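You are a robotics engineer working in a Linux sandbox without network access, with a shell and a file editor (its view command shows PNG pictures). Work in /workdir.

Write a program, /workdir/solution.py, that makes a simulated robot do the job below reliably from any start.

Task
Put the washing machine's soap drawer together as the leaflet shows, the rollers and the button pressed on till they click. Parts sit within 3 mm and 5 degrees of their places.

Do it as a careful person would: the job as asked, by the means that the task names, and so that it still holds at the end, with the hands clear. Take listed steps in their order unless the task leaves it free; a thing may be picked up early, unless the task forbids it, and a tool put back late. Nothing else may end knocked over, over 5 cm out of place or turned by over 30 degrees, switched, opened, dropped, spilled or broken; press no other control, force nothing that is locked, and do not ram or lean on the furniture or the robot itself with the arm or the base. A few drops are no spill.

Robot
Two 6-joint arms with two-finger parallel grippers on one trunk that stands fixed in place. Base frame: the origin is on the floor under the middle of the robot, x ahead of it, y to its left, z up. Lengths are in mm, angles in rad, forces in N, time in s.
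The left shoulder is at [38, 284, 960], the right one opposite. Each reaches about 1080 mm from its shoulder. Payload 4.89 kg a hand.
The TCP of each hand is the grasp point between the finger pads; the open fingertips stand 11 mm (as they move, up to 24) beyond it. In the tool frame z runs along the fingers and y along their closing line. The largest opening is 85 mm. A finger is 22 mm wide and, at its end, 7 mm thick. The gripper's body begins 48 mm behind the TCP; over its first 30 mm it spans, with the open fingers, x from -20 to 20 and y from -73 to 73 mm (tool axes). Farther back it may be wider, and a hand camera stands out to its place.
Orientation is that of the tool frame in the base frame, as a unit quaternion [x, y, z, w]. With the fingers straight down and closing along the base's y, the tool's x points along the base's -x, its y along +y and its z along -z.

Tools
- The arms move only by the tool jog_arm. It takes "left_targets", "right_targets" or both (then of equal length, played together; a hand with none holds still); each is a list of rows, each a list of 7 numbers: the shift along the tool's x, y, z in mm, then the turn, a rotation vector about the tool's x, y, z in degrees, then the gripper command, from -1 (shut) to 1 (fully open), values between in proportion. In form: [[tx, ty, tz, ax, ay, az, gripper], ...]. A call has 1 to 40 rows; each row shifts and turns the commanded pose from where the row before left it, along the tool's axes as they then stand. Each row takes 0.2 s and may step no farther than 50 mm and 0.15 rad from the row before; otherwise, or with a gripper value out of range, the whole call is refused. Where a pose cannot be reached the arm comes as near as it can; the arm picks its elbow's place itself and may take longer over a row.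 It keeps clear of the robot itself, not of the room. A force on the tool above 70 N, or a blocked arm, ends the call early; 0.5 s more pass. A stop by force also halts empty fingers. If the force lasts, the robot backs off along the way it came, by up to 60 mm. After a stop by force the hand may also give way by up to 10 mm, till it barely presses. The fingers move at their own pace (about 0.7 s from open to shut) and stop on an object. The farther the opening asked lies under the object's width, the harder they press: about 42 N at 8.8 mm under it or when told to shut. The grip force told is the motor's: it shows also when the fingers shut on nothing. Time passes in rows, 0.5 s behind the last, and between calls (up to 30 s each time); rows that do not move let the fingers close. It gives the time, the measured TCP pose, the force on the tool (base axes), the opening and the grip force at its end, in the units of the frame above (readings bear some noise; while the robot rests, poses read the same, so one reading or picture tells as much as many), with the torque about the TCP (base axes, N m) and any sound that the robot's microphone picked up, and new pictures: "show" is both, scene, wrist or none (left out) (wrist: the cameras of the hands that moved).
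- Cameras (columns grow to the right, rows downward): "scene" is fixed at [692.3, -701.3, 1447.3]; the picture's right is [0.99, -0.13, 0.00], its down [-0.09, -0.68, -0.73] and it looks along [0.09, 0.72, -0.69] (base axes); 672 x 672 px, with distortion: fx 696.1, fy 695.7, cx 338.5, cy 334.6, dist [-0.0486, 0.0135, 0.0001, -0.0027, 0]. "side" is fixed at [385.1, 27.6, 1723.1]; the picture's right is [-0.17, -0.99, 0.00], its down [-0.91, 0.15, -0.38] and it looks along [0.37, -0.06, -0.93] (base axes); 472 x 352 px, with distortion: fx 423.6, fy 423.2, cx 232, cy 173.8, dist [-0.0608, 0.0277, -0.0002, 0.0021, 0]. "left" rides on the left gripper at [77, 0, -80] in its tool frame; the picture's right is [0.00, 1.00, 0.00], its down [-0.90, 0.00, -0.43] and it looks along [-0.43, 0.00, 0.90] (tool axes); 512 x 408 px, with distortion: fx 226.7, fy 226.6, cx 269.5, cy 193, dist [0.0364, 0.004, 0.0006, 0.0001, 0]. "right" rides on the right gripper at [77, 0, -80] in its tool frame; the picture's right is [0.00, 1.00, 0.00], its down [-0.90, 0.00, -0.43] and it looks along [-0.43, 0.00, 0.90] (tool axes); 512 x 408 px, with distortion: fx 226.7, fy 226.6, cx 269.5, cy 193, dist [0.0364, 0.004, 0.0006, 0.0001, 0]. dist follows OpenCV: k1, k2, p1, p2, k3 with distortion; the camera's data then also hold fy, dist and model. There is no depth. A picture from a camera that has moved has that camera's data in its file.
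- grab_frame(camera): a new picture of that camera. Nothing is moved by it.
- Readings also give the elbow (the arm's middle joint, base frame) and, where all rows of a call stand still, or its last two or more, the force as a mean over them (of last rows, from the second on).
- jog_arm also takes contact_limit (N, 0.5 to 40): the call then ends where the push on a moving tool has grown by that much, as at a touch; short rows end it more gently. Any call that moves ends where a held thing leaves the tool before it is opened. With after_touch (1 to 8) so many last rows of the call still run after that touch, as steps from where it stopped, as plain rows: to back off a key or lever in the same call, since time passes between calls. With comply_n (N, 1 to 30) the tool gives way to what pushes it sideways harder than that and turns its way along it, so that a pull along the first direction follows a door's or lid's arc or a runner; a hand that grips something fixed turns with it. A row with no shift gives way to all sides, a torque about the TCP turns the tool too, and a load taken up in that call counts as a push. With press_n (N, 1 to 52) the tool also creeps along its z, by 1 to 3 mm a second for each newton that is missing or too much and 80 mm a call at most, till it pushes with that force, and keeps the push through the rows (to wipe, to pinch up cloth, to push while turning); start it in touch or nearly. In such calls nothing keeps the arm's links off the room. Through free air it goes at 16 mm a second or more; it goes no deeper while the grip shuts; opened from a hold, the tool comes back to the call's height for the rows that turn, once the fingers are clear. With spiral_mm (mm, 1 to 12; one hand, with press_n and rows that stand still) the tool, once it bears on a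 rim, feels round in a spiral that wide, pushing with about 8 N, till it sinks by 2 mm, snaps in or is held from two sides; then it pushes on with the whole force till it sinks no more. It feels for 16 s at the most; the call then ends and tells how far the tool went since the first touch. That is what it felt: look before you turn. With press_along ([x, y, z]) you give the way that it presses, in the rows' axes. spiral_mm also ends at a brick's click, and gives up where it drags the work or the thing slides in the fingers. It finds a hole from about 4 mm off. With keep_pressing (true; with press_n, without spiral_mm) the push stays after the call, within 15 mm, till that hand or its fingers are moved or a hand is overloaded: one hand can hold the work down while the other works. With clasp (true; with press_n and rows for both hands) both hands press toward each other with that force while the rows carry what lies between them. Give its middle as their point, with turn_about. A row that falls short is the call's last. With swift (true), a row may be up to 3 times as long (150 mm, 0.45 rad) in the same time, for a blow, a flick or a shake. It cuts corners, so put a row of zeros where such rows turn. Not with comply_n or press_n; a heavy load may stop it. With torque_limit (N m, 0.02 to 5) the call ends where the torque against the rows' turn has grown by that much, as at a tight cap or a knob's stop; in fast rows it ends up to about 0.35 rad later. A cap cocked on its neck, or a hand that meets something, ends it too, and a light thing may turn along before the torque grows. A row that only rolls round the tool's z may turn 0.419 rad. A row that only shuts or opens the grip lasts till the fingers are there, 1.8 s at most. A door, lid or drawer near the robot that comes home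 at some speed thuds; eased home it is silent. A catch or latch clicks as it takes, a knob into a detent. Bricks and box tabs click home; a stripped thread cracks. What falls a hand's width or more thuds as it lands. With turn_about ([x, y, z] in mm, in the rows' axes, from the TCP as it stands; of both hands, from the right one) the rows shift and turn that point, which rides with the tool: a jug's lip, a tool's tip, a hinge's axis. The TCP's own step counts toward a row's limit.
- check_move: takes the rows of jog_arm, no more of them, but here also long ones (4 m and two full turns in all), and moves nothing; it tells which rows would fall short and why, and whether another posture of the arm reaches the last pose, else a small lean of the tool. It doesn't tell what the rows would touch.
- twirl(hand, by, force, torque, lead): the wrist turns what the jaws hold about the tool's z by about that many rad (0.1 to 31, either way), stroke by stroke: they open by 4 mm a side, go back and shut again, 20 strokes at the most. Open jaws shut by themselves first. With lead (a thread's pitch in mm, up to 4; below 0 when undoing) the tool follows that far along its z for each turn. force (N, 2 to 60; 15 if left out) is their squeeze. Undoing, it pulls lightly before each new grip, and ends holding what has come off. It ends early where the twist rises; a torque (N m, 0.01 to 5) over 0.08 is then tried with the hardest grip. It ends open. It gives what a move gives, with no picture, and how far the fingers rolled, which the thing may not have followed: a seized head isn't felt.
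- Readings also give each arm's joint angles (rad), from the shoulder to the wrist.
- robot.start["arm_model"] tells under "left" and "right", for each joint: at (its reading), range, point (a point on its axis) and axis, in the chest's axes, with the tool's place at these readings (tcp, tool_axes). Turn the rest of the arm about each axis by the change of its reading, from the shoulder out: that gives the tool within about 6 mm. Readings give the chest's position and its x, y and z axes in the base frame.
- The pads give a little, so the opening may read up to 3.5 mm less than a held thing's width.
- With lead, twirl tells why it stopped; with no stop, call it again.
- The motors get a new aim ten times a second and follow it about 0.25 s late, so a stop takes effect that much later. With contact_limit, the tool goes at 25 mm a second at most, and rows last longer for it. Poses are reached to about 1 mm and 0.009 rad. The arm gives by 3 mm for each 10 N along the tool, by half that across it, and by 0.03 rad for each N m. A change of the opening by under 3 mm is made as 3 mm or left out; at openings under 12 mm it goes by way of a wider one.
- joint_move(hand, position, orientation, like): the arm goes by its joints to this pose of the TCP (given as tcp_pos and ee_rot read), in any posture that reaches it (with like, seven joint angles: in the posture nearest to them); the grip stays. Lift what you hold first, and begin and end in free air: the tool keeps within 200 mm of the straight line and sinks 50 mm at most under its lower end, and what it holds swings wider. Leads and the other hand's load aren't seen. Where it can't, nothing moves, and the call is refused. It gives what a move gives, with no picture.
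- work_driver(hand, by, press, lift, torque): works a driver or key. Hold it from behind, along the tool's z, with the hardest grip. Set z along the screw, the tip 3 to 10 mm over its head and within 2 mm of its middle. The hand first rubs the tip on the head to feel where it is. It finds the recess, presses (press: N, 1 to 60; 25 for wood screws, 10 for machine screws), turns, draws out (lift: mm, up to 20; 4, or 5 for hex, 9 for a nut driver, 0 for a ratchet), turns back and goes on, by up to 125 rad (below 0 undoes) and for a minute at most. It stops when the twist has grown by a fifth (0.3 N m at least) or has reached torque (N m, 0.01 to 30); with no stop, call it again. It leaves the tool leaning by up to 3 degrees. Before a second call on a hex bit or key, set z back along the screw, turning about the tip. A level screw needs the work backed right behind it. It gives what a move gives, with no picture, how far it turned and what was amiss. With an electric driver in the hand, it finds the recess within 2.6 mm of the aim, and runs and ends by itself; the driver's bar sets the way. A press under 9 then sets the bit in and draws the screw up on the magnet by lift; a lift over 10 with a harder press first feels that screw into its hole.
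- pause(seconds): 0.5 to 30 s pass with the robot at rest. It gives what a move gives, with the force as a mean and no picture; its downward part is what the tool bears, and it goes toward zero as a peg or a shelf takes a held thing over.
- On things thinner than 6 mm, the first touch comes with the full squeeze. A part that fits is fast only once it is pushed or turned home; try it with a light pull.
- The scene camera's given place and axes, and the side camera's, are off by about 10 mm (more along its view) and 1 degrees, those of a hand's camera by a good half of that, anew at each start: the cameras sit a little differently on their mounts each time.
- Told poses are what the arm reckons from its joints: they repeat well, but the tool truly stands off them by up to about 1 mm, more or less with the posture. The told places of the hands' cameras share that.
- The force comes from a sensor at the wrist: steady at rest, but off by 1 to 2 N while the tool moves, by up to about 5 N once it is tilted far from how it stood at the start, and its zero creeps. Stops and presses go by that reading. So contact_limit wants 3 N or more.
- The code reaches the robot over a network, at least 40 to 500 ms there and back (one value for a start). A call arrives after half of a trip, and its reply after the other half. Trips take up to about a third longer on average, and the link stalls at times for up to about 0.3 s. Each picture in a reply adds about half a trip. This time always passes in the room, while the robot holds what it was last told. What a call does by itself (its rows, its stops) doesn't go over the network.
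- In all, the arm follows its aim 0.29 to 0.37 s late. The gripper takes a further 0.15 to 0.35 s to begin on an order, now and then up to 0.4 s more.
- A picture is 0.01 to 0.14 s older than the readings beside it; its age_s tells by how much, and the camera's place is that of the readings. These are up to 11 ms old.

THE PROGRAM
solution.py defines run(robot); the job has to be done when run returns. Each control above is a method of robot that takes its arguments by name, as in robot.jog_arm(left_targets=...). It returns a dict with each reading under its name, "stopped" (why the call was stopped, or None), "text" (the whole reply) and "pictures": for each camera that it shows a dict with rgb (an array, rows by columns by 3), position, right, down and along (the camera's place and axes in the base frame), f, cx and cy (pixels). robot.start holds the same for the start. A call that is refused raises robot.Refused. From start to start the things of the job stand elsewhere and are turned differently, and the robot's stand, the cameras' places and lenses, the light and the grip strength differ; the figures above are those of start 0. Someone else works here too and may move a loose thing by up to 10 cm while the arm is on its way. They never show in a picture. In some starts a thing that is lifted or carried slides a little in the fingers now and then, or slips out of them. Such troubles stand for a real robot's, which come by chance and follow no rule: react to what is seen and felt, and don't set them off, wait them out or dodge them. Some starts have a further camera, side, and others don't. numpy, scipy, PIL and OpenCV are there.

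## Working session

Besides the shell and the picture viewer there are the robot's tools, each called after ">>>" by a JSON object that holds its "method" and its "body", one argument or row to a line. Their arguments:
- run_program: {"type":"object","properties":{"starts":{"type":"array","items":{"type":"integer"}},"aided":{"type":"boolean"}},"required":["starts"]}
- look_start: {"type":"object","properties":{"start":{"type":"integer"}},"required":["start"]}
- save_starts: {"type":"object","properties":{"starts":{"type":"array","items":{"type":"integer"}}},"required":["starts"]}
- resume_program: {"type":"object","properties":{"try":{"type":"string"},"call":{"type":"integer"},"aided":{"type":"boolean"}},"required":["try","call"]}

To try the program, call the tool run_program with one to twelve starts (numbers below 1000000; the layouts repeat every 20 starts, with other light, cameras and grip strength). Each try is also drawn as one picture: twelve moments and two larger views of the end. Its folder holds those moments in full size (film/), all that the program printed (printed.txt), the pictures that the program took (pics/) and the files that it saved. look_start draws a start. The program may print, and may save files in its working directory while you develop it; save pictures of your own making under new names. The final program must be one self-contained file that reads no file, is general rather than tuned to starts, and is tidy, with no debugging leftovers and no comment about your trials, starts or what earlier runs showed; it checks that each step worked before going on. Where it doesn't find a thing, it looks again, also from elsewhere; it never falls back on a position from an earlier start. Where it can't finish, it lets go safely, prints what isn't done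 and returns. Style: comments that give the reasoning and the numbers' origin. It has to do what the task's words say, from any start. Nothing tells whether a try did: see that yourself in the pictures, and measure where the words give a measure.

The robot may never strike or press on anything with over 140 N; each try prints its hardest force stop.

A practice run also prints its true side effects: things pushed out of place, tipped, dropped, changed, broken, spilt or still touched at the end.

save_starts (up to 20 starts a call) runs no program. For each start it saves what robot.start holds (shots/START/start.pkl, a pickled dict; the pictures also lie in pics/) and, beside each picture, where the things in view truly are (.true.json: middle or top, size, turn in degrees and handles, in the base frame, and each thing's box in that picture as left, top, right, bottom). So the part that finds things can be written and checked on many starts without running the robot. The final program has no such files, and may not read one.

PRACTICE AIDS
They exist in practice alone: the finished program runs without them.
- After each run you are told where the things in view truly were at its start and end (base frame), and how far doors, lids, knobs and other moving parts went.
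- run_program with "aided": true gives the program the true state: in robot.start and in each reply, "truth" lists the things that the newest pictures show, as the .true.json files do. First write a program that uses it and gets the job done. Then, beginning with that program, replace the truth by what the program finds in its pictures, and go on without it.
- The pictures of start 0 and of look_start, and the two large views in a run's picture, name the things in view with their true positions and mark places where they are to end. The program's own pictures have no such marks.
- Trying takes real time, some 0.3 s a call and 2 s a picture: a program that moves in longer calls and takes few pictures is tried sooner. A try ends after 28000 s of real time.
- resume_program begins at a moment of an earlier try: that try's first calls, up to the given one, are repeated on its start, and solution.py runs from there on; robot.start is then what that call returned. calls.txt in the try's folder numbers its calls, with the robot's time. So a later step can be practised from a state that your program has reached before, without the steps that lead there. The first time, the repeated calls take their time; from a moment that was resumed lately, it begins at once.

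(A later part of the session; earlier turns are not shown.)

>>> {"method": "run_program", "body": {
  "starts": [14000,14102,14203,14306,14410,14514,14615,14719,14817,14918]
}}

```text
start 14000: the program ran to its end; ended at 754 s after 367 calls; force stops 0; side effects: none; picture: runs/050_start14000/film.png
truly, at the start (base frame, mm): soap drawer shell middle [810.0, -39.0, 765.0], turned -89.0 degrees; blue softener insert middle [814.0, 146.0, 766.0], turned -95.0 degrees; white siphon tube middle [656.0, 160.0, 774.0], turned -95.0 degrees; blue softener cover middle [726.0, 154.0, 750.0], turned -95.0 degrees; pink bleach insert middle [872.0, 338.0, 762.0], turned 92.0 degrees; white siphon tube middle [664.0, 250.0, 774.0], turned -95.0 degrees; pink bleach cover middle [734.0, 244.0, 750.0], turned -95.0 degrees; blue liquid flap middle [749.0, -330.0, 772.0], turned -91.0 degrees; grey prewash comb middle [750.0, -230.0, 772.0], turned -91.0 degrees; white front panel middle [818.0, -281.0, 778.0], turned -91.0 degrees; black guide roller middle [690.0, -220.0, 751.0], turned -91.0 degrees; black guide roller middle [689.0, -340.0, 751.0], turned -91.0 degrees; orange release button middle [689.0, -280.0, 752.0], turned -91.0 degrees; cup tray middle [744.0, 198.0, 746.0], turned -95.0 degrees; panel tray middle [749.0, -280.0, 749.0], turned -91.0 degrees
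truly, at the end (base frame, mm): soap drawer shell middle [812.0, -37.0, 765.0], turned -89.0 degrees; blue softener insert middle [763.0, -39.0, 766.0], turned -89.0 degrees; white siphon tube middle [849.0, -37.0, 780.0], turned -94.0 degrees; blue softener cover middle [763.0, -39.0, 788.0], turned -89.0 degrees; pink bleach insert middle [849.0, -37.0, 766.0], turned 91.0 degrees; white siphon tube middle [763.0, -38.0, 780.0], turned -128.0 degrees; pink bleach cover middle [849.0, -37.0, 788.0], turned -89.0 degrees; blue liquid flap middle [843.0, 14.0, 772.0], turned -89.0 degrees; grey prewash comb middle [794.0, -87.0, 772.0], turned -89.0 degrees; white front panel middle [698.0, -39.0, 774.0], turned -89.0 degrees; black guide roller middle [903.0, 57.0, 770.0], turned -150.0 degrees; black guide roller middle [907.0, -127.0, 770.0], turned 92.0 degrees; orange release button middle [902.0, -36.0, 784.0], turned -74.0 degrees; panel tray middle [749.0, -280.0, 749.0], turned -91.0 degrees; cup tray middle [744.0, 198.0, 746.0], turned -95.0 degrees
right roller: it is not where it was
The soap drawer is put together.

start 14102: the program ran to its end; ended at 776 s after 379 calls; force stops 0; side effects: none; picture: runs/050_start14102/film.png
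truly, at the start (base frame, mm): soap drawer shell middle [751.0, -30.0, 765.0], turned -89.0 degrees; blue softener insert middle [830.0, 151.0, 766.0], turned -92.0 degrees; white siphon tube middle [672.0, 157.0, 774.0], turned -92.0 degrees; blue softener cover middle [742.0, 154.0, 750.0], turned -92.0 degrees; pink bleach insert middle [725.0, 374.0, 762.0], turned -38.0 degrees; white siphon tube middle [676.0, 247.0, 774.0], turned -92.0 degrees; pink bleach cover middle [899.0, 317.0, 747.0], turned 51.0 degrees; blue liquid flap middle [722.0, -329.0, 772.0], turned -92.0 degrees; grey prewash comb middle [726.0, -229.0, 772.0], turned -92.0 degrees; white front panel middle [793.0, -282.0, 778.0], turned -92.0 degrees; black guide roller middle [667.0, -217.0, 751.0], turned -92.0 degrees; black guide roller middle [662.0, -337.0, 751.0], turned -92.0 degrees; orange release button middle [664.0, -277.0, 752.0], turned -92.0 degrees; panel tray middle [724.0, -279.0, 749.0], turned -92.0 degrees; cup tray middle [758.0, 199.0, 746.0], turned -92.0 degrees
truly, at the end (base frame, mm): soap drawer shell middle [751.0, -31.0, 765.0], turned -88.0 degrees; blue softener insert middle [702.0, -33.0, 766.0], turned -88.0 degrees; white siphon tube middle [788.0, -29.0, 780.0], turned -114.0 degrees; blue softener cover middle [702.0, -33.0, 788.0], turned -88.0 degrees; pink bleach insert middle [788.0, -29.0, 766.0], turned -88.0 degrees; white siphon tube middle [702.0, -33.0, 780.0], turned -117.0 degrees; pink bleach cover middle [788.0, -29.0, 788.0], turned -87.0 degrees; blue liquid flap middle [782.0, 21.0, 772.0], turned -88.0 degrees; grey prewash comb middle [735.0, -82.0, 772.0], turned -88.0 degrees; white front panel middle [638.0, -35.0, 774.0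], turned -88.0 degrees; black guide roller middle [841.0, 64.0, 770.0], turned -137.0 degrees; black guide roller middle [848.0, -119.0, 770.0], turned -2.0 degrees; orange release button middle [841.0, -28.0, 784.0], turned -90.0 degrees; panel tray middle [724.0, -279.0, 749.0], turned -92.0 degrees; cup tray middle [758.0, 199.0, 746.0], turned -92.0 degrees
pink insert: it is not where it was
The soap drawer is put together.

start 14203: the program ran to its end; ended at 679 s after 329 calls; force stops 0; side effects: none; picture: runs/050_start14203/film.png
truly, at the start (base frame, mm): soap drawer shell middle [797.0, 29.0, 765.0], turned -88.0 degrees; blue softener insert middle [824.0, 215.0, 766.0], turned -90.0 degrees; white siphon tube middle [666.0, 215.0, 774.0], turned -90.0 degrees; blue softener cover middle [736.0, 215.0, 750.0], turned -90.0 degrees; pink bleach insert middle [768.0, 295.0, 766.0], turned 170.0 degrees; white siphon tube middle [666.0, 305.0, 774.0], turned -90.0 degrees; pink bleach cover middle [768.0, 423.0, 747.0], turned -65.0 degrees; blue liquid flap middle [780.0, -281.0, 772.0], turned -79.0 degrees; grey prewash comb middle [761.0, -182.0, 772.0], turned -79.0 degrees; white front panel middle [838.0, -219.0, 778.0], turned -79.0 degrees; black guide roller middle [700.0, -184.0, 751.0], turned -79.0 degrees; black guide roller middle [723.0, -302.0, 751.0], turned -79.0 degrees; orange release button middle [711.0, -243.0, 752.0], turned -79.0 degrees; cup tray middle [750.0, 260.0, 746.0], turned -90.0 degrees; panel tray middle [770.0, -231.0, 749.0], turned -79.0 degrees
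truly, at the end (base frame, mm): soap drawer shell middle [796.0, 28.0, 765.0], turned -87.0 degrees; blue softener insert middle [747.0, 25.0, 766.0], turned -87.0 degrees; white siphon tube middle [747.0, 24.0, 780.0], turned -92.0 degrees; blue softener cover middle [747.0, 25.0, 788.0], turned -87.0 degrees; pink bleach insert middle [833.0, 30.0, 766.0], turned 93.0 degrees; white siphon tube middle [833.0, 30.0, 780.0], turned -113.0 degrees; pink bleach cover middle [833.0, 29.0, 788.0], turned -87.0 degrees; blue liquid flap middle [826.0, 80.0, 772.0], turned -88.0 degrees; grey prewash comb middle [780.0, -24.0, 772.0], turned -87.0 degrees; white front panel middle [682.0, 22.0, 774.0], turned -87.0 degrees; black guide roller middle [884.0, 124.0, 770.0], turned -138.0 degrees; black guide roller middle [893.0, -59.0, 770.0], turned 14.0 degrees; orange release button middle [886.0, 32.0, 784.0], turned -31.0 degrees; cup tray middle [750.0, 260.0, 746.0], turned -90.0 degrees; panel tray middle [770.0, -231.0, 749.0], turned -79.0 degrees
The soap drawer is put together.

start 14306: the program ran to its end; ended at 677 s after 323 calls; force stops 0; side effects: none; picture: runs/050_start14306/film.png
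truly, at the start (base frame, mm): soap drawer shell middle [767.0, 37.0, 765.0], turned -89.0 degrees; blue softener insert middle [824.0, 215.0, 766.0], turned -90.0 degrees; white siphon tube middle [666.0, 215.0, 774.0], turned -90.0 degrees; blue softener cover middle [736.0, 215.0, 750.0], turned -90.0 degrees; pink bleach insert middle [747.0, 418.0, 762.0], turned 156.0 degrees; white siphon tube middle [666.0, 305.0, 774.0], turned -90.0 degrees; pink bleach cover middle [736.0, 305.0, 750.0], turned -90.0 degrees; blue liquid flap middle [777.0, -275.0, 772.0], turned -85.0 degrees; grey prewash comb middle [768.0, -175.0, 772.0], turned -85.0 degrees; white front panel middle [841.0, -219.0, 778.0], turned -85.0 degrees; black guide roller middle [708.0, -171.0, 751.0], turned -85.0 degrees; black guide roller middle [718.0, -290.0, 751.0], turned -85.0 degrees; orange release button middle [713.0, -231.0, 752.0], turned -85.0 degrees; cup tray middle [750.0, 260.0, 746.0], turned -90.0 degrees; panel tray middle [773.0, -225.0, 749.0], turned -85.0 degrees
truly, at the end (base frame, mm): soap drawer shell middle [765.0, 37.0, 765.0], turned -88.0 degrees; blue softener insert middle [715.0, 35.0, 766.0], turned -88.0 degrees; white siphon tube middle [716.0, 34.0, 780.0], turned -96.0 degrees; blue softener cover middle [715.0, 34.0, 788.0], turned -88.0 degrees; pink bleach insert middle [801.0, 37.0, 766.0], turned 92.0 degrees; white siphon tube middle [801.0, 36.0, 780.0], turned -106.0 degrees; pink bleach cover middle [802.0, 37.0, 788.0], turned -88.0 degrees; blue liquid flap middle [795.0, 88.0, 772.0], turned -89.0 degrees; grey prewash comb middle [748.0, -15.0, 772.0], turned -88.0 degrees; white front panel middle [651.0, 33.0, 774.0], turned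 -89.0 degrees; black guide roller middle [855.0, 131.0, 770.0], turned -133.0 degrees; black guide roller middle [860.0, -53.0, 770.0], turned 7.0 degrees; orange release button middle [855.0, 39.0, 784.0], turned -57.0 degrees; cup tray middle [750.0, 260.0, 746.0], turned -90.0 degrees; panel tray middle [773.0, -225.0, 749.0], turned -85.0 degrees
left roller: it is not where it was
The soap drawer is put together.

start 14410: the program ran to its end; ended at 745 s after 343 calls; force stops 0; side effects: none; picture: runs/050_start14410/film.png
truly, at the start (base frame, mm): soap drawer shell middle [756.0, -33.0, 765.0], turned 98.0 degrees; blue softener insert middle [874.0, 165.0, 766.0], turned -90.0 degrees; white siphon tube middle [716.0, 165.0, 774.0], turned -90.0 degrees; blue softener cover middle [786.0, 165.0, 750.0], turned -90.0 degrees; pink bleach insert middle [792.0, 371.0, 762.0], turned -143.0 degrees; white siphon tube middle [716.0, 255.0, 774.0], turned -90.0 degrees; pink bleach cover middle [824.0, 245.0, 750.0], turned -42.0 degrees; blue liquid flap middle [787.0, -331.0, 772.0], turned -91.0 degrees; grey prewash comb middle [788.0, -231.0, 772.0], turned -91.0 degrees; white front panel middle [856.0, -281.0, 778.0], turned -91.0 degrees; black guide roller middle [728.0, -220.0, 751.0], turned -91.0 degrees; black guide roller middle [727.0, -340.0, 751.0], turned -91.0 degrees; orange release button middle [727.0, -280.0, 752.0], turned -91.0 degrees; cup tray middle [800.0, 210.0, 746.0], turned -90.0 degrees; panel tray middle [787.0, -281.0, 749.0], turned -91.0 degrees
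truly, at the end (base frame, mm): soap drawer shell middle [758.0, -33.0, 765.0], turned 98.0 degrees; blue softener insert middle [808.0, -27.0, 766.0], turned -82.0 degrees; white siphon tube middle [809.0, -27.0, 780.0], turned -97.0 degrees; blue softener cover middle [808.0, -27.0, 788.0], turned -82.0 degrees; pink bleach insert middle [723.0, -39.0, 766.0], turned 98.0 degrees; white siphon tube middle [723.0, -39.0, 780.0], turned -110.0 degrees; pink bleach cover middle [723.0, -39.0, 788.0], turned -82.0 degrees; blue liquid flap middle [734.0, -88.0, 772.0], turned -82.0 degrees; grey prewash comb middle [769.0, 19.0, 772.0], turned -82.0 degrees; white front panel middle [871.0, -18.0, 774.0], turned 98.0 degrees; black guide roller middle [679.0, -138.0, 770.0], turned -174.0 degrees; black guide roller middle [653.0, 44.0, 770.0], turned 6.0 degrees; orange release button middle [669.0, -46.0, 784.0], turned -81.0 degrees; panel tray middle [787.0, -281.0, 749.0], turned -91.0 degrees
blue insert: it is not where it was
The soap drawer is put together.

start 14514: the program ran to its end; ended at 797 s after 376 calls; force stops 0; side effects: none; picture: runs/050_start14514/film.png
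truly, at the start (base frame, mm): soap drawer shell middle [799.0, 72.0, 765.0], turned -83.0 degrees; blue softener insert middle [874.0, 265.0, 766.0], turned -90.0 degrees; white siphon tube middle [716.0, 265.0, 774.0], turned -90.0 degrees; blue softener cover middle [786.0, 265.0, 750.0], turned -90.0 degrees; pink bleach insert middle [874.0, 355.0, 766.0], turned -90.0 degrees; white siphon tube middle [716.0, 355.0, 774.0], turned -90.0 degrees; pink bleach cover middle [774.0, 478.0, 747.0], turned -159.0 degrees; blue liquid flap middle [766.0, -229.0, 772.0], turned -94.0 degrees; grey prewash comb middle [773.0, -130.0, 772.0], turned -94.0 degrees; white front panel middle [838.0, -184.0, 778.0], turned -94.0 degrees; black guide roller middle [714.0, -116.0, 751.0], turned -94.0 degrees; black guide roller middle [706.0, -235.0, 751.0], turned -94.0 degrees; orange release button middle [710.0, -175.0, 752.0], turned -94.0 degrees; panel tray middle [770.0, -180.0, 749.0], turned -94.0 degrees; cup tray middle [800.0, 310.0, 746.0], turned -90.0 degrees
truly, at the end (base frame, mm): soap drawer shell middle [759.0, 73.0, 765.0], turned -84.0 degrees; blue softener insert middle [711.0, 67.0, 766.0], turned -84.0 degrees; white siphon tube middle [796.0, 76.0, 780.0], turned -98.0 degrees; blue softener cover middle [711.0, 67.0, 788.0], turned -84.0 degrees; pink bleach insert middle [796.0, 76.0, 766.0], turned -84.0 degrees; white siphon tube middle [711.0, 67.0, 780.0], turned -124.0 degrees; pink bleach cover middle [796.0, 76.0, 788.0], turned 97.0 degrees; blue liquid flap middle [786.0, 127.0, 772.0], turned -84.0 degrees; grey prewash comb middle [747.0, 21.0, 772.0], turned -83.0 degrees; white front panel middle [646.0, 60.0, 774.0], turned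 -83.0 degrees; black guide roller middle [841.0, 175.0, 770.0], turned -148.0 degrees; black guide roller middle [862.0, -8.0, 770.0], turned 3.0 degrees; orange release button middle [849.0, 83.0, 784.0], turned -56.0 degrees; cup tray middle [800.0, 310.0, 746.0], turned -90.0 degrees
blue cover: it is not where it was
The soap drawer is put together.

start 14615: the program ran to its end; ended at 734 s after 354 calls; force stops 0; side effects: none; picture: runs/050_start14615/film.png
truly, at the start (base frame, mm): soap drawer shell middle [806.0, 119.0, 765.0], turned -90.0 degrees; blue softener insert middle [824.0, 315.0, 766.0], turned -90.0 degrees; white siphon tube middle [666.0, 315.0, 774.0], turned -90.0 degrees; blue softener cover middle [736.0, 315.0, 750.0], turned -90.0 degrees; pink bleach insert middle [724.0, 395.0, 766.0], turned 71.0 degrees; white siphon tube middle [666.0, 405.0, 774.0], turned -90.0 degrees; pink bleach cover middle [883.0, 520.0, 747.0], turned -51.0 degrees; blue liquid flap middle [747.0, -173.0, 772.0], turned -87.0 degrees; grey prewash comb middle [743.0, -73.0, 772.0], turned -87.0 degrees; white front panel middle [813.0, -120.0, 778.0], turned -87.0 degrees; black guide roller middle [682.0, -66.0, 751.0], turned -87.0 degrees; black guide roller middle [688.0, -186.0, 751.0], turned -87.0 degrees; orange release button middle [685.0, -126.0, 752.0], turned -87.0 degrees; panel tray middle [745.0, -123.0, 749.0], turned -87.0 degrees; cup tray middle [750.0, 360.0, 746.0], turned -90.0 degrees
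truly, at the end (base frame, mm): soap drawer shell middle [767.0, 119.0, 765.0], turned -89.0 degrees; blue softener insert middle [717.0, 118.0, 766.0], turned -89.0 degrees; white siphon tube middle [718.0, 118.0, 780.0], turned -103.0 degrees; blue softener cover middle [718.0, 118.0, 788.0], turned -89.0 degrees; pink bleach insert middle [804.0, 119.0, 766.0], turned 90.0 degrees; white siphon tube middle [804.0, 119.0, 780.0], turned -117.0 degrees; pink bleach cover middle [804.0, 118.0, 788.0], turned -90.0 degrees; blue liquid flap middle [799.0, 170.0, 772.0], turned -89.0 degrees; grey prewash comb middle [750.0, 69.0, 772.0], turned -89.0 degrees; white front panel middle [653.0, 117.0, 774.0], turned -89.0 degrees; black guide roller middle [859.0, 212.0, 770.0], turned 45.0 degrees; black guide roller middle [861.0, 28.0, 770.0], turned -146.0 degrees; orange release button middle [857.0, 120.0, 784.0], turned -58.0 degrees; cup tray middle [750.0, 360.0, 746.0], turned -90.0 degrees
The soap drawer is put together.

start 14719: the program ran to its end; ended at 724 s after 369 calls; force stops 0; side effects: none; picture: runs/050_start14719/film.png
truly, at the start (base frame, mm): soap drawer shell middle [843.0, -38.0, 765.0], turned -88.0 degrees; blue softener insert middle [851.0, 167.0, 766.0], turned -84.0 degrees; white siphon tube middle [694.0, 150.0, 774.0], turned -84.0 degrees; blue softener cover middle [764.0, 158.0, 750.0], turned -84.0 degrees; pink bleach insert middle [842.0, 257.0, 766.0], turned -84.0 degrees; white siphon tube middle [685.0, 240.0, 774.0], turned -84.0 degrees; pink bleach cover middle [754.0, 247.0, 750.0], turned -84.0 degrees; blue liquid flap middle [778.0, -333.0, 772.0], turned -83.0 degrees; grey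 prewash comb middle [766.0, -233.0, 772.0], turned -83.0 degrees; white front panel middle [840.0, -275.0, 778.0], turned -83.0 degrees; black guide roller middle [705.0, -230.0, 751.0], turned -83.0 degrees; black guide roller middle [719.0, -350.0, 751.0], turned -83.0 degrees; orange release button middle [712.0, -290.0, 752.0], turned -83.0 degrees; cup tray middle [773.0, 204.0, 746.0], turned -84.0 degrees; panel tray middle [772.0, -283.0, 749.0], turned -83.0 degrees
truly, at the end (base frame, mm): soap drawer shell middle [802.0, -38.0, 765.0], turned -88.0 degrees; blue softener insert middle [753.0, -40.0, 766.0], turned -88.0 degrees; white siphon tube middle [840.0, -37.0, 780.0], turned -94.0 degrees; blue softener cover middle [754.0, -40.0, 788.0], turned -87.0 degrees; pink bleach insert middle [839.0, -37.0, 766.0], turned -88.0 degrees; white siphon tube middle [753.0, -40.0, 780.0], turned -112.0 degrees; pink bleach cover middle [840.0, -37.0, 788.0], turned -88.0 degrees; blue liquid flap middle [832.0, 14.0, 772.0], turned -88.0 degrees; grey prewash comb middle [786.0, -88.0, 772.0], turned -88.0 degrees; white front panel middle [689.0, -42.0, 774.0], turned -88.0 degrees; black guide roller middle [892.0, 58.0, 770.0], turned -127.0 degrees; black guide roller middle [899.0, -126.0, 770.0], turned -171.0 degrees; orange release button middle [892.0, -34.0, 784.0], turned -83.0 degrees; panel tray middle [772.0, -283.0, 749.0], turned -83.0 degrees; cup tray middle [773.0, 204.0, 746.0], turned -84.0 degrees
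button: it is not in the fingers
The soap drawer is put together.

start 14817: the program ran to its end; ended at 727 s after 319 calls; force stops 0; side effects: none; picture: runs/050_start14817/film.png
truly, at the start (base frame, mm): soap drawer shell middle [753.0, 28.0, 765.0], turned -84.0 degrees; blue softener insert middle [824.0, 215.0, 766.0], turned -90.0 degrees; white siphon tube middle [666.0, 215.0, 774.0], turned -90.0 degrees; blue softener cover middle [736.0, 215.0, 750.0], turned -90.0 degrees; pink bleach insert middle [894.0, 413.0, 762.0], turned -64.0 degrees; white siphon tube middle [666.0, 305.0, 774.0], turned -90.0 degrees; pink bleach cover middle [736.0, 305.0, 750.0], turned -90.0 degrees; blue liquid flap middle [734.0, -282.0, 772.0], turned -94.0 degrees; grey prewash comb middle [741.0, -182.0, 772.0], turned -94.0 degrees; white front panel middle [806.0, -237.0, 778.0], turned -94.0 degrees; black guide roller middle [681.0, -168.0, 751.0], turned -94.0 degrees; black guide roller middle [673.0, -288.0, 751.0], turned -94.0 degrees; orange release button middle [677.0, -228.0, 752.0], turned -94.0 degrees; panel tray middle [737.0, -232.0, 749.0], turned -94.0 degrees; cup tray middle [750.0, 260.0, 746.0], turned -90.0 degrees
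truly, at the end (base frame, mm): soap drawer shell middle [754.0, 28.0, 765.0], turned -84.0 degrees; blue softener insert middle [705.0, 22.0, 766.0], turned -84.0 degrees; white siphon tube middle [791.0, 30.0, 780.0], turned -110.0 degrees; blue softener cover middle [706.0, 22.0, 789.0], turned -85.0 degrees; pink bleach insert middle [791.0, 30.0, 766.0], turned -84.0 degrees; white siphon tube middle [706.0, 21.0, 780.0], turned -114.0 degrees; pink bleach cover middle [791.0, 30.0, 788.0], turned -84.0 degrees; blue liquid flap middle [781.0, 81.0, 772.0], turned -84.0 degrees; grey prewash comb middle [742.0, -24.0, 772.0], turned -84.0 degrees; white front panel middle [641.0, 16.0, 774.0], turned -84.0 degrees; black guide roller middle [838.0, 128.0, 770.0], turned 33.0 degrees; black guide roller middle [856.0, -55.0, 770.0], turned 2.0 degrees; orange release button middle [844.0, 37.0, 784.0], turned -60.0 degrees; cup tray middle [750.0, 260.0, 746.0], turned -90.0 degrees; panel tray middle [737.0, -232.0, 749.0], turned -94.0 degrees
The soap drawer is put together.

start 14918: the program ran to its end; ended at 928 s after 420 calls; force stops 0; side effects: none; picture: runs/050_start14918/film.png
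truly, at the start (base frame, mm): soap drawer shell middle [838.0, -26.0, 765.0], turned -96.0 degrees; blue softener insert middle [924.0, 165.0, 766.0], turned -90.0 degrees; white siphon tube middle [766.0, 165.0, 774.0], turned -90.0 degrees; blue softener cover middle [836.0, 165.0, 750.0], turned -90.0 degrees; pink bleach insert middle [867.0, 255.0, 766.0], turned -118.0 degrees; white siphon tube middle [766.0, 255.0, 774.0], turned -90.0 degrees; pink bleach cover middle [861.0, 382.0, 747.0], turned 109.0 degrees; blue liquid flap middle [825.0, -327.0, 772.0], turned -88.0 degrees; grey prewash comb middle [821.0, -227.0, 772.0], turned -88.0 degrees; white front panel middle [891.0, -274.0, 778.0], turned -88.0 degrees; black guide roller middle [760.0, -220.0, 751.0], turned -88.0 degrees; black guide roller middle [765.0, -340.0, 751.0], turned -88.0 degrees; orange release button middle [763.0, -280.0, 752.0], turned -88.0 degrees; cup tray middle [850.0, 210.0, 746.0], turned -90.0 degrees; panel tray middle [823.0, -277.0, 749.0], turned -88.0 degrees
truly, at the end (base frame, mm): soap drawer shell middle [800.0, -23.0, 765.0], turned -95.0 degrees; blue softener insert middle [751.0, -20.0, 766.0], turned -95.0 degrees; white siphon tube middle [837.0, -26.0, 780.0], turned -95.0 degrees; blue softener cover middle [751.0, -20.0, 788.0], turned -95.0 degrees; pink bleach insert middle [837.0, -26.0, 766.0], turned 85.0 degrees; white siphon tube middle [751.0, -19.0, 780.0], turned -115.0 degrees; pink bleach cover middle [837.0, -26.0, 788.0], turned 86.0 degrees; blue liquid flap middle [836.0, 25.0, 772.0], turned -95.0 degrees; grey prewash comb middle [778.0, -71.0, 772.0], turned -95.0 degrees; white front panel middle [687.0, -13.0, 774.0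], turned -95.0 degrees; black guide roller middle [900.0, 61.0, 770.0], turned -140.0 degrees; black guide roller middle [885.0, -122.0, 770.0], turned -2.0 degrees; orange release button middle [890.0, -30.0, 784.0], turned -80.0 degrees; panel tray middle [823.0, -277.0, 749.0], turned -88.0 degrees
pink insert: it is not where it was
pink insert: the left hand did not get there: stopped in row 3 (left hand): the held thing left the tool; the commanded pose is now the measured one
The soap drawer is put together.
```

```bash
cd /workdir && cat > /tmp/m050.py <<'EOF'
import numpy as np
# order: shell, blue insert, tube, blue cover, pink insert, tube, pink cover, flap, comb, panel, roller, roller, button
E={
14000:"812 -37 765 -89;763 -39 766 -89;849 -37 780 -94;763 -39 788 -89;849 -37 766 91;763 -38 780 -128;849 -37 788 -89;843 14 772 -89;794 -87 772 -89;698 -39 774 -89;903 57 770 -150;907 -127 770 92;902 -36 784 -74",
14102:"751 -31 765 -88;702 -33 766 -88;788 -29 780 -114;702 -33 788 -88;788 -29 766 -88;702 -33 780 -117;788 -29 788 -87;782 21 772 -88;735 -82 772 -88;638 -35 774 -88;841 64 770 -137;848 -119 770 -2;841 -28 784 -90",
14203:"796 28 765 -87;747 25 766 -87;747 24 780 -92;747 25 788 -87;833 30 766 93;833 30 780 -113;833 29 788 -87;826 80 772 -88;780 -24 772 -87;682 22 774 -87;884 124 770 -138;893 -59 770 14;886 32 784 -31",
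14306:"765 37 765 -88;715 35 766 -88;716 34 780 -96;715 34 788 -88;801 37 766 92;801 36 780 -106;802 37 788 -88;795 88 772 -89;748 -15 772 -88;651 33 774 -89;855 131 770 -133;860 -53 770 7;855 39 784 -57",
14410:"758 -33 765 98;808 -27 766 -82;809 -27 780 -97;808 -27 788 -82;723 -39 766 98;723 -39 780 -110;723 -39 788 -82;734 -88 772 -82;769 19 772 -82;871 -18 774 98;679 -138 770 -174;653 44 770 6;669 -46 784 -81",
14514:"759 73 765 -84;711 67 766 -84;796 76 780 -98;711 67 788 -84;796 76 766 -84;711 67 780 -124;796 76 788 97;786 127 772 -84;747 21 772 -83;646 60 774 -83;841 175 770 -148;862 -8 770 3;849 83 784 -56",
14615:"767 119 765 -89;717 118 766 -89;718 118 780 -103;718 118 788 -89;804 119 766 90;804 119 780 -117;804 118 788 -90;799 170 772 -89;750 69 772 -89;653 117 774 -89;859 212 770 45;861 28 770 -146;857 120 784 -58",
14719:"802 -38 765 -88;753 -40 766 -88;840 -37 780 -94;754 -40 788 -87;839 -37 766 -88;753 -40 780 -112;840 -37 788 -88;832 14 772 -88;786 -88 772 -88;689 -42 774 -88;892 58 770 -127;899 -126 770 -171;892 -34 784 -83",
14817:"754 28 765 -84;705 22 766 -84;791 30 780 -110;706 22 789 -85;791 30 766 -84;706 21 780 -114;791 30 788 -84;781 81 772 -84;742 -24 772 -84;641 16 774 -84;838 128 770 33;856 -55 770 2;844 37 784 -60",
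14918:"800 -23 765 -95;751 -20 766 -95;837 -26 780 -95;751 -20 788 -95;837 -26 766 85;751 -19 780 -115;837 -26 788 86;836 25 772 -95;778 -71 772 -95;687 -13 774 -95;900 61 770 -140;885 -122 770 -2;890 -30 784 -80"}
T=[(-50,0,780),(36.5,0,780)];Ro=[(93,92,769.6),(93,-92,769.6)]
S=[('b.ins',[(-50,0,766)],180),('tube',T,0),('b.cov',[(-50,0,788.5)],180),('p.ins',[(36.5,0,766)],180),('tube',T,0),('p.cov',[(36.5,0,788.5)],180),
('flap',[(32,50.4,772)],180),('comb',[(-18,-50.4,772)],180),('panel',[(-114,0,774)],360),('roller',Ro,0),('roller',Ro,0),('button',[(90,0,784)],0)]
for k,s in E.items():
    A=np.array([[float(x) for x in r.split()] for r in s.split(';')]);sh=A[0];a=np.radians(sh[3]+90)
    R=np.array([[np.cos(a),np.sin(a)],[-np.sin(a),np.cos(a)]]);d=[];y=[]
    for (n,q,m),t in zip(S,A[1:]):
        p=np.r_[R@(t[:2]-sh[:2]),t[2]];d.append((round(min(np.linalg.norm(p-np.array(c)) for c in q),1),n))
        if m:y.append((abs((t[3]-sh[3]+m/2)%m-m/2),n))
    print(k,max(d),max(y))
EOF
python3 /tmp/m050.py; cmp solution.py sol_049.py && echo unchanged
for d in runs/050_*; do echo "$d clicks: $(grep -ci click $d/calls.txt) thuds: $(grep -ci thud $d/calls.txt)"; done
grep -n "not in the fingers" -B14 -A3 solution.py | head -80; grep -n -i "half turn\|half a turn\|either way\|symmetr" solution.py | head; head -3 runs/050_start14719/calls.txt | cut -c1-250; tail -62 runs/050_start14719/calls.txt | cut -c1-170; ls runs/050_start14719/pics/*.png | tail -22
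```

```text
14000 (np.float64(1.6), 'b.cov') (np.float64(0.0), 'panel')
14102 (np.float64(1.2), 'roller') (np.float64(1.0), 'p.cov')
14203 (np.float64(1.7), 'tube') (np.float64(1.0), 'flap')
14306 (np.float64(2.3), 'tube') (np.float64(1.0), 'panel')
14410 (np.float64(1.8), 'tube') (np.float64(0.0), 'panel')
14514 (np.float64(2.0), 'b.cov') (np.float64(1.0), 'panel')
14615 (np.float64(1.8), 'p.cov') (np.float64(1.0), 'p.ins')
14719 (np.float64(2.0), 'b.cov') (np.float64(1.0), 'b.cov')
14817 (np.float64(2.5), 'tube') (np.float64(1.0), 'b.cov')
14918 (np.float64(1.7), 'b.cov') (np.float64(1.0), 'p.cov')
unchanged
runs/050_start14000 clicks: 0 thuds: 0
runs/050_start14102 clicks: 0 thuds: 0
runs/050_start14203 clicks: 0 thuds: 0
runs/050_start14306 clicks: 0 thuds: 0
runs/050_start14410 clicks: 0 thuds: 0
runs/050_start14514 clicks: 0 thuds: 0
runs/050_start14615 clicks: 0 thuds: 0
runs/050_start14719 clicks: 0 thuds: 0
runs/050_start14817 clicks: 0 thuds: 0
runs/050_start14918 clicks: 0 thuds: 0
1558-
1559-    @property
1560-    def is_held(self):
1561-        """The pads give by up to 3.5 mm; on nothing they shut further."""
1562-        return max(self.width - 4.5, 1.5) < self.hand.width < self.width + 1.5
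1563-
1564-    @property
1565-    def overlap(self):
1566-        """How far the pads reach over the faces that they press on."""
1567-        x, y, z = apply(self.held, self.thing.shape.points).T
1568-        return (tip_of(self.width) - z)[(np.abs(x) < 11) & (np.abs(np.abs(y) - self.width / 2) < 1.5)].max(initial=0)
1569-
1570-    def check(self):
1571-        if not self.is_held:
1572:            raise Trouble("it is not in the fingers")
1573-
1574-    def tool_for(self, pose):
1575-        return pose @ inv(self.held)
445:    """Looks across each visible edge point, reach pixels either way, for the step in colour.
739:WIDEST_ROLL = 165.0     # the last joint's range is 175 degrees either way
1 1.7 s jog_arm
2 3.7 s jog_arm
3 5.9 s jog_arm
308 612.6 s jog_arm
309 615.7 s jog_arm
310 618.6 s jog_arm
311 621.5 s jog_arm
312 624.0 s jog_arm
313 626.8 s jog_arm
314 628.3 s jog_arm
315 630.4 s jog_arm
316 631.9 s jog_arm
317 633.4 s jog_arm
318 634.5 s jog_arm
319 635.7 s jog_arm
320 638.2 s jog_arm
321 641.0 s jog_arm
322 642.8 s jog_arm
323 644.9 s jog_arm
324 646.0 s jog_arm
325 647.1 s jog_arm
326 648.1 s jog_arm
327 649.2 s jog_arm
328 650.3 s jog_arm
329 651.8 s jog_arm
330 653.1 s jog_arm
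331 655.0 s jog_arm
332 656.2 s jog_arm
333 658.0 s jog_arm
334 659.6 s jog_arm
335 662.3 s jog_arm
336 663.4 s jog_arm
337 664.5 s jog_arm
338 665.5 s jog_arm
339 666.6 s jog_arm
340 667.6 s jog_arm
341 668.7 s jog_arm
342 670.0 s jog_arm
343 671.6 s jog_arm
344 672.9 s jog_arm
345 676.5 s jog_arm
346 677.9 s jog_arm
347 680.1 s jog_arm
348 681.5 s jog_arm
349 683.0 s jog_arm
350 684.1 s jog_arm
351 685.4 s jog_arm
352 687.7 s jog_arm
353 690.1 s jog_arm
354 691.7 s jog_arm
355 696.6 s jog_arm
356 697.6 s jog_arm
357 698.7 s jog_arm
358 699.8 s jog_arm
359 700.8 s jog_arm
360 701.9 s jog_arm
361 703.4 s jog_arm
362 704.6 s jog_arm
363 705.9 s jog_arm
364 707.4 s jog_arm
365 711.0 s jog_arm
366 714.0 s jog_arm
367 716.9 s jog_arm
368 719.4 s jog_arm
369 723.7 s jog_arm
runs/050_start14719/pics/354_right.png
runs/050_start14719/pics/355_right.png
runs/050_start14719/pics/356_right.png
runs/050_start14719/pics/361_right.png
runs/050_start14719/pics/362_right.png
runs/050_start14719/pics/364_right.png
runs/050_start14719/pics/374_right.png
runs/050_start14719/pics/375_right.png
runs/050_start14719/pics/376_right.png
runs/050_start14719/pics/386_right.png
runs/050_start14719/pics/387_right.png
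runs/050_start14719/pics/389_right.png
runs/050_start14719/pics/390_right.png
runs/050_start14719/pics/395_right.png
runs/050_start14719/pics/396_right.png
runs/050_start14719/pics/397_right.png
runs/050_start14719/pics/407_right.png
runs/050_start14719/pics/408_right.png
runs/050_start14719/pics/409_right.png
runs/050_start14719/pics/411_right.png
runs/050_start14719/pics/412_right.png
runs/050_start14719/pics/413_right.png
```

View /workdir/runs/050_start14719/film.png

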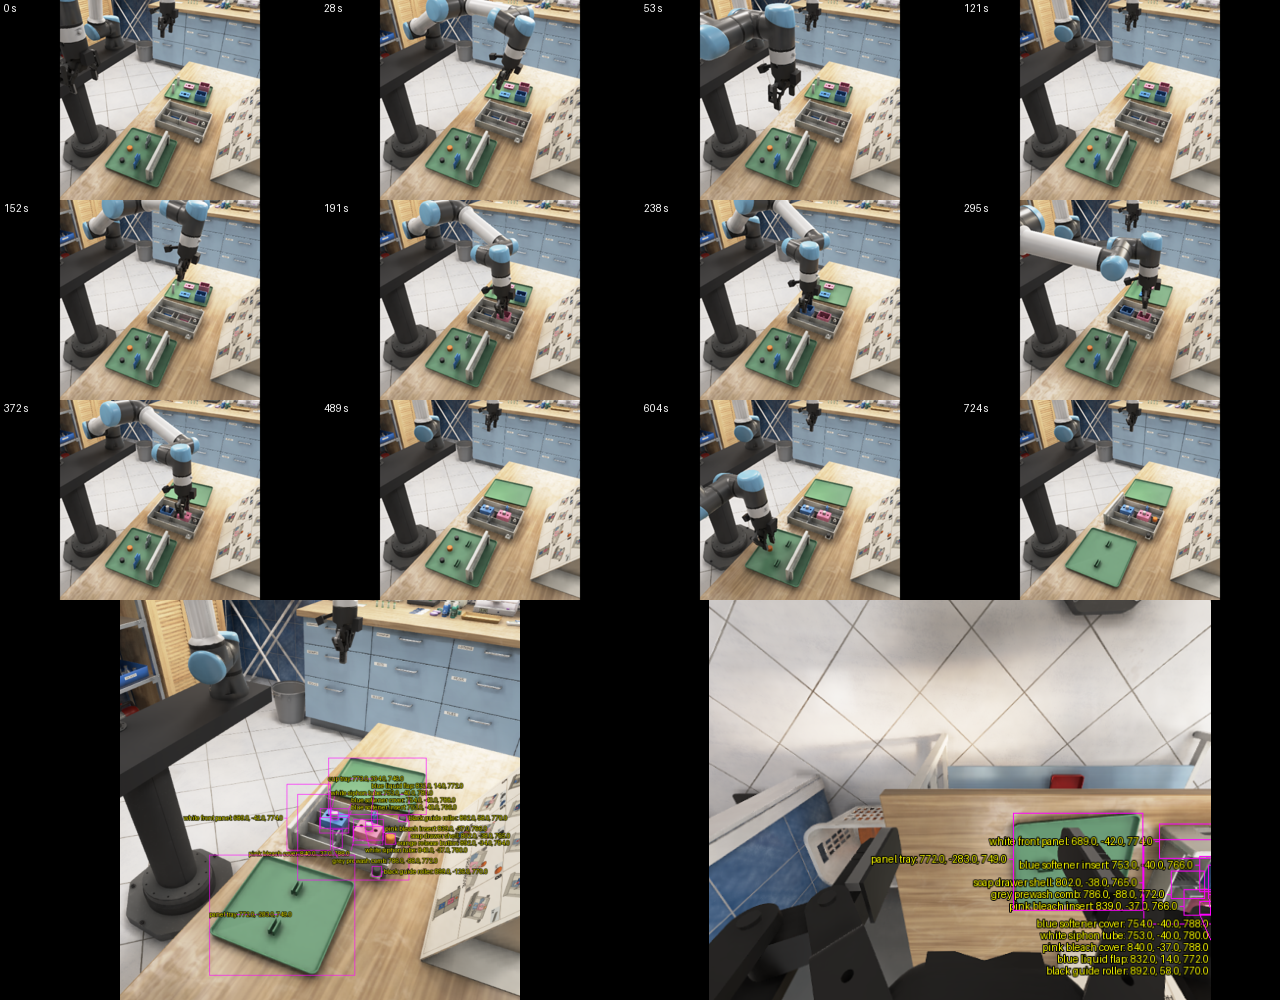

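```bash
cd /workdir && sed -n 1,30p solution.py; grep -n -i "leaflet\|order" solution.py; echo; tail -110 solution.py; ls runs/050_start14719/pics/*.png | tail -40 | xargs -n1 basename | tr '\n' ' '; ls v | grep -i leaf
python3 - <<'EOF'
import glob,os
from PIL import Image,ImageDraw
f=sorted(glob.glob('/workdir/runs/050_start14719/pics/*_right.png'))[-28:-4]
W=Image.new('RGB',(6*320,4*255))
for i,p in enumerate(f):
    im=Image.open(p).convert('RGB').resize((320,255));ImageDraw.Draw(im).text((4,4),os.path.basename(p),fill=(255,0,0));W.paste(im,(i%6*320,i//6*255))
W.save('/workdir/v/button14719.png')
EOF
```

```text
"""Puts the washing machine's soap drawer together in the order of its leaflet.

The hand cameras sweep the bench and are calibrated on the drawer's shell; every thing is located
by fitting the edges of its model to the pictures. For each part the program chooses a hand and a
grasp that are in reach and clear of everything, looks again before it grips, sees how the part
sits in the fingers, and lowers it into its seat by feel. It then checks the part by camera and
presses it home with the fingertips where need be; the rollers and the button have to click.
A part that was moved or has fallen is looked for, set upright (the panel by passing it from
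hand to hand) and taken again.
"""

import collections
import itertools
import math

import cv2
import numpy as np
from scipy.optimize import least_squares
from scipy.spatial import ConvexHull
from scipy.spatial.transform import Rotation

# ---------------------------------------------------------------------------
# Poses are 4 x 4 matrices; lengths are in mm and angles in degrees.
# ---------------------------------------------------------------------------

UP = np.array([0.0, 0.0, 1.0])


def shift(x=0.0, y=0.0, z=0.0):
    pose = np.eye(4)
1:"""Puts the washing machine's soap drawer together in the order of its leaflet.
335:def leaflet_order(shell):
336:    """The parts in the order of the leaflet's steps."""
408:                         cv2.INTER_LINEAR, borderMode=cv2.BORDER_REPLICATE)
952:        self.parts = leaflet_order(self.shell)
1245:LEAFLET = 900.0       # its foot is no nearer than this
1326:        # The leaflet stands close behind the things and slopes away by over 0.6 mm for each mm of height.
1330:        if joint[2] < hand.table + 130 or ahead(joint, 60) > max(tool[0, 3] + 25, LEAFLET):

        self.use(hand)
        hand.opening = 0
        view = hand.look(*self.travel(hand, shift(z=max(part.entry + 10, 30)) @ part.home @ plan.turn @ plan.grasp))
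        if not self.refit_shell([view]):
            self.find_shell(hand)
            raise Trouble("the shell was moved")
        if hold:
            wall = self.shell.pose @ hold.grasp
            hold.hand.opening = 0
            hold.hand.move(*self.travel(hold.hand, shift(z=30) @ wall))
            idle_on_wall = self.touch(hold.hand, wall)
        goal, clicks = part.home @ plan.turn @ plan.grasp, hand.clicks
        idle = self.touch(hand, goal)
        if hold:  # only now, as a stop at a touch takes the load off both arms
            hold.hand.push(idle_on_wall, 7, lambda: hold.hand.tool[2, 3] < wall[2, 3] - 3)

        def height():
            return hand.tool[2, 3] - goal[2, 3]

        if part.clicks:
            hand.push(idle, HARDEST_PUSH, lambda: height() < -3 or hand.clicks > clicks)
            part.clicked = hand.clicks > clicks or hand.force[2] - idle[2] > HARDEST_PUSH and height() < 0.8
        else:
            hand.push(idle, HARDEST_PUSH, lambda: height() < 0.6)
            hand.push(idle, min(hand.force[2] - idle[2] + 8, HARDEST_PUSH), lambda: height() < -2)
        felt = height()
        hand.relax()
        hand.rise(40)
        return hand, felt

    def see_home(self, part, hand):
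        """Checks a part that has been put in, and presses on it if it stands high or has not clicked."""
        height = self.inspect(part, hand)
        if height > 1.8 or part.clicks and not part.clicked:
            hand, felt = self.press(part)
            height = self.inspect(part, hand)
            # The touch gauges the height better than the camera does.
            if felt > 2 or height > 3.5 or part.clicks and not part.clicked:
                raise Trouble("it is not home")

    def fit_in(self, part):
        """Puts the part in and sees it home. After trouble it looks how things stand and goes on from there."""
        hand, part.done = self.nearest_hand(part.home[:3, 3]), False
        for attempt in range(ATTEMPTS):
            try:
                self.free_hands()
                if not part.fitted and (attempt or part.pose is None):
                    if not self.look_for(part):
                        print("%s: it was not found" % part.name)
                        break
                    part.fitted = part.is_in_line(part.pose)
                if part.shape is PANEL and tilt_of(part.pose) > 45:
                    self.stand_up(part)
                    continue
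                if not part.fitted:
                    self.share_out(part)
                    plan, stopover = plan_way(self, part)
                    hand, load = plan.hand, self.take(part, plan)
                    self.lift(load)
                    if stopover is not None:
                        self.set_down(load, stopover @ self.turn_for(load, shift(z=3) @ stopover)[0])
                        continue
                    self.place(load)
                self.see_home(part, hand)
                part.done = True
                return
            except Trouble as trouble:
                print("%s: %s" % (part.name, trouble))
        raise Trouble("gave up on the " + part.name)

    def look_over(self):
        """Looks at the whole drawer once more. A part that no longer shows on its seat is seen to again."""
        views = self.look_at(apply(self.shell.pose, SHELL.middle), 160)
        if not self.refit_shell(views):
            self.find_shell(views[0].hand)
        # The covers hide the inserts and the tubes, and can only lie right if those do.
        for part in self.parts:
            if part.shape not in (INSERT, TUBE):
                fit = Fit(part.shape, part.home, views, (2, 2, 3, 3, 3, 3), (4, 3, 2), self.solids(part))
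                if fit.quality < 0.45 or fit.pose[2, 3] > part.home[2, 3] + 4 or not part.is_in_line(fit.pose):
                    self.fit_in(part)

    def assemble(self):
        self.survey()
        self.draw_shell_nearer()
        for part in self.parts:
            self.fit_in(part)
        self.look_over()

    def withdraw(self):
        """Ends with empty hands, well clear of the bench."""
        for _ in range(3):
            try:
                self.free_hands()
                for hand in self.hands:
                    self.park(hand)
                return
            except Trouble as trouble:
                print(trouble)


def run(robot):
    job = Job(robot)
    try:
        job.assemble()
    except Trouble as trouble:
        print("Stopped: %s." % trouble)
    job.withdraw()
    missing = [part.name for part in job.parts if not part.done]
    print("Not done: %s." % ", ".join(missing) if missing else "The soap drawer is put together.")
284_left.png 295_left.png 296_left.png 298_right.png 299_right.png 304_right.png 305_right.png 307_right.png 317_right.png 318_right.png 319_right.png 339_right.png 340_right.png 341_right.png 342_right.png 351_right.png 352_right.png 353_right.png 354_right.png 355_right.png 356_right.png 361_right.png 362_right.png 364_right.png 374_right.png 375_right.png 376_right.png 386_right.png 387_right.png 389_right.png 390_right.png 395_right.png 396_right.png 397_right.png 407_right.png 408_right.png 409_right.png 411_right.png 412_right.png 413_right.png 
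```

View /workdir/v/button14719.png

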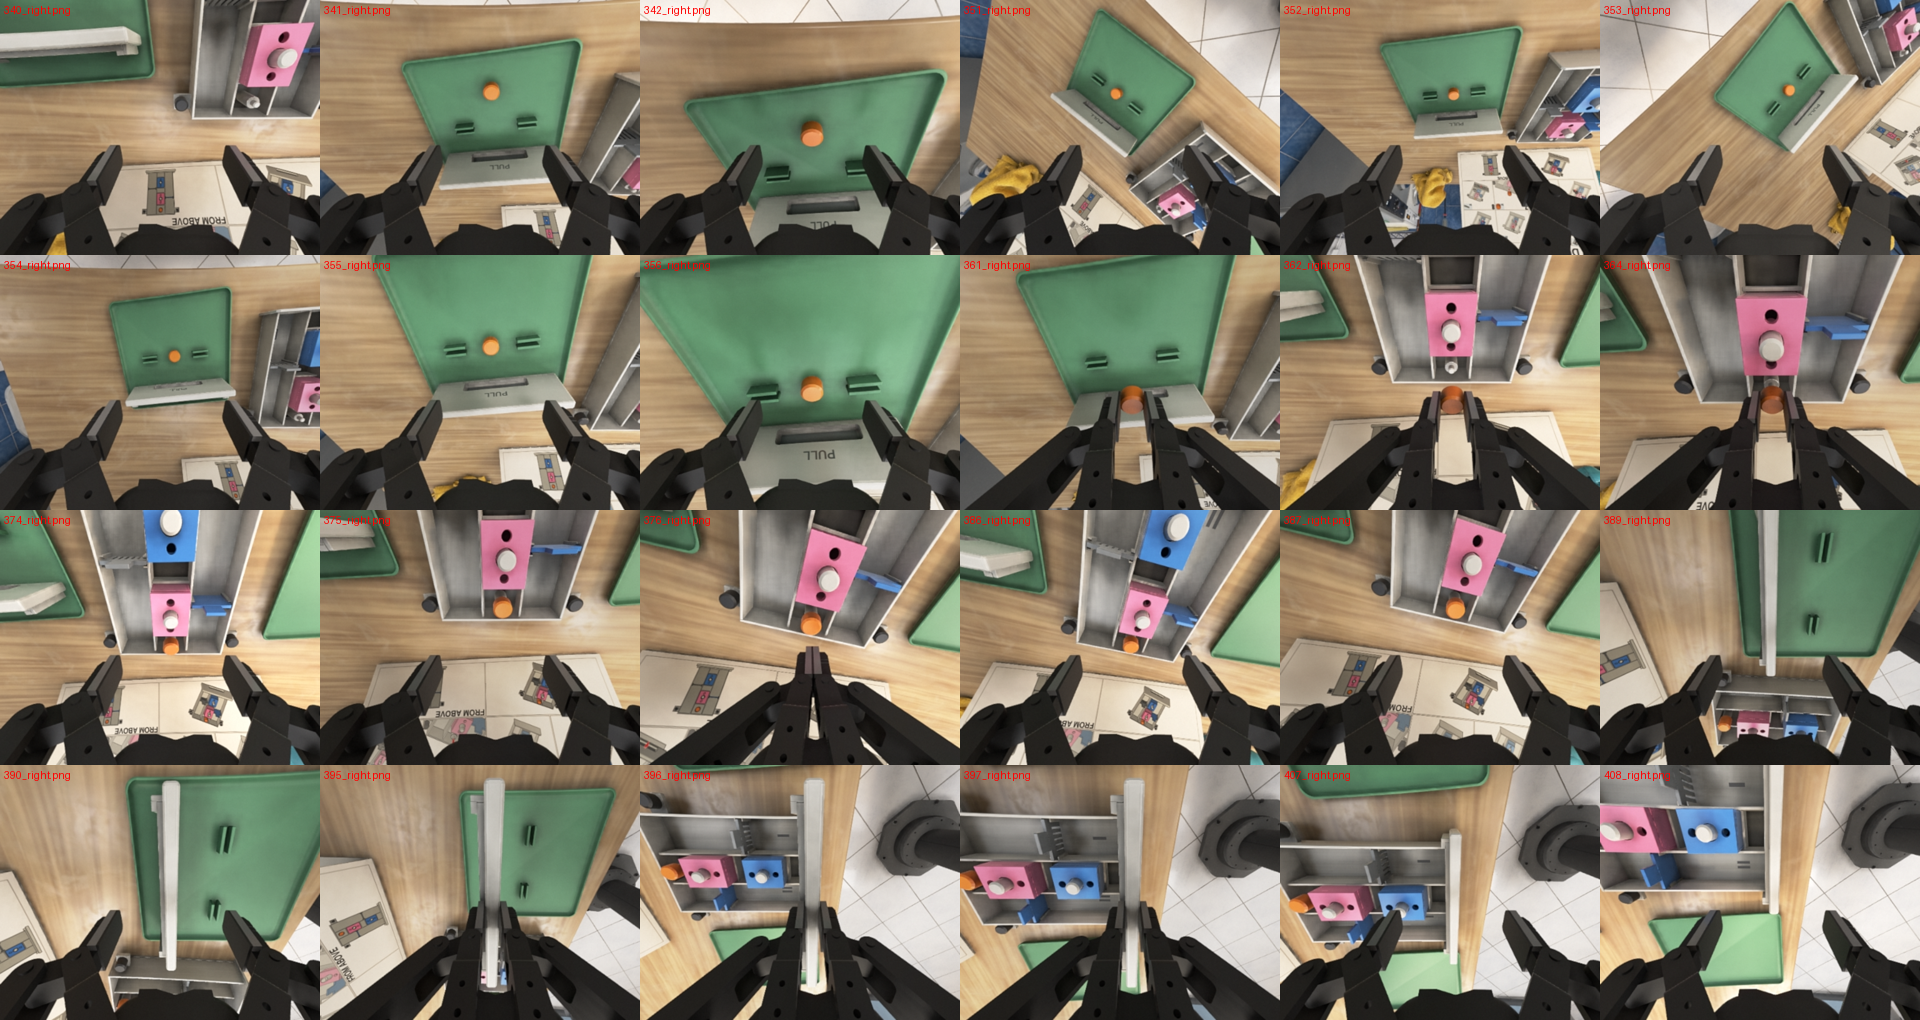

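```bash
cd /workdir && sed -n 333,362p solution.py; python3 - <<'EOF'
from PIL import Image
im=Image.open('/workdir/runs/049_start13017/pics/000_scene.png').convert('RGB').crop((310,60,650,430)).resize((1360,1480),Image.LANCZOS);im.save('/workdir/v/leaflet13017.png')
EOF
```

```text
def leaflet_order(shell):
    """The parts in the order of the leaflet's steps."""
    inserts = [Insert(colour + " insert", colour, shell, shift(POCKETS[colour], 0, FLOOR)) for colour in ("pink", "blue")]
    return (inserts
            + [Tube("tube in the " + insert.name, "white", insert, shift(z=6)) for insert in inserts]
            + [Cover(insert.colour + " cover", insert.colour, insert, shift(z=38)) for insert in inserts]
            + [Plate("comb", "grey", shell, shift(-18, -50.4, FLOOR)),
               Plate("flap", "blue", shell, shift(32, 50.4, FLOOR))]
            + [Roller(side + " roller", "black", shell, shift(*pin, 22)) for side, pin in zip(("left", "right"), PINS)]
            + [Button("button", "orange", shell, shift(*POST, 36)), Panel("panel", "white", shell, shift(x=-114.3))])

# ---------------------------------------------------------------------------
# Seeing
# ---------------------------------------------------------------------------

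def tip_of(width):
    """How far the fingertips stand beyond the TCP: they swing on 57 mm links, 11 (open) to 24."""
    return 24 - 57 + math.sqrt(57 ** 2 - (width / 2 - 6.3) ** 2)


def hand_solids(width):
    """The gripper at this opening, in the tool frame: tapered pads, knuckles and body."""
    inner, tip = width / 2, tip_of(width)
    pad = np.vstack([box((-11, 11), (inner, inner + 7), (tip,)), box((-11, 11), (inner, inner + 15), (tip - 38,))])
    knuckle = np.vstack([box((-14, 14), (inner, inner + 22), (tip - 38,)),
                         box((-20, 20), (0.3 * inner + 4, 0.6 * inner + 48), (-62,))])
    return mirrored(pad, knuckle) + [box((-20, 20), (-0.3 * inner - 61, 0.3 * inner + 61), (-140, -55))]
```

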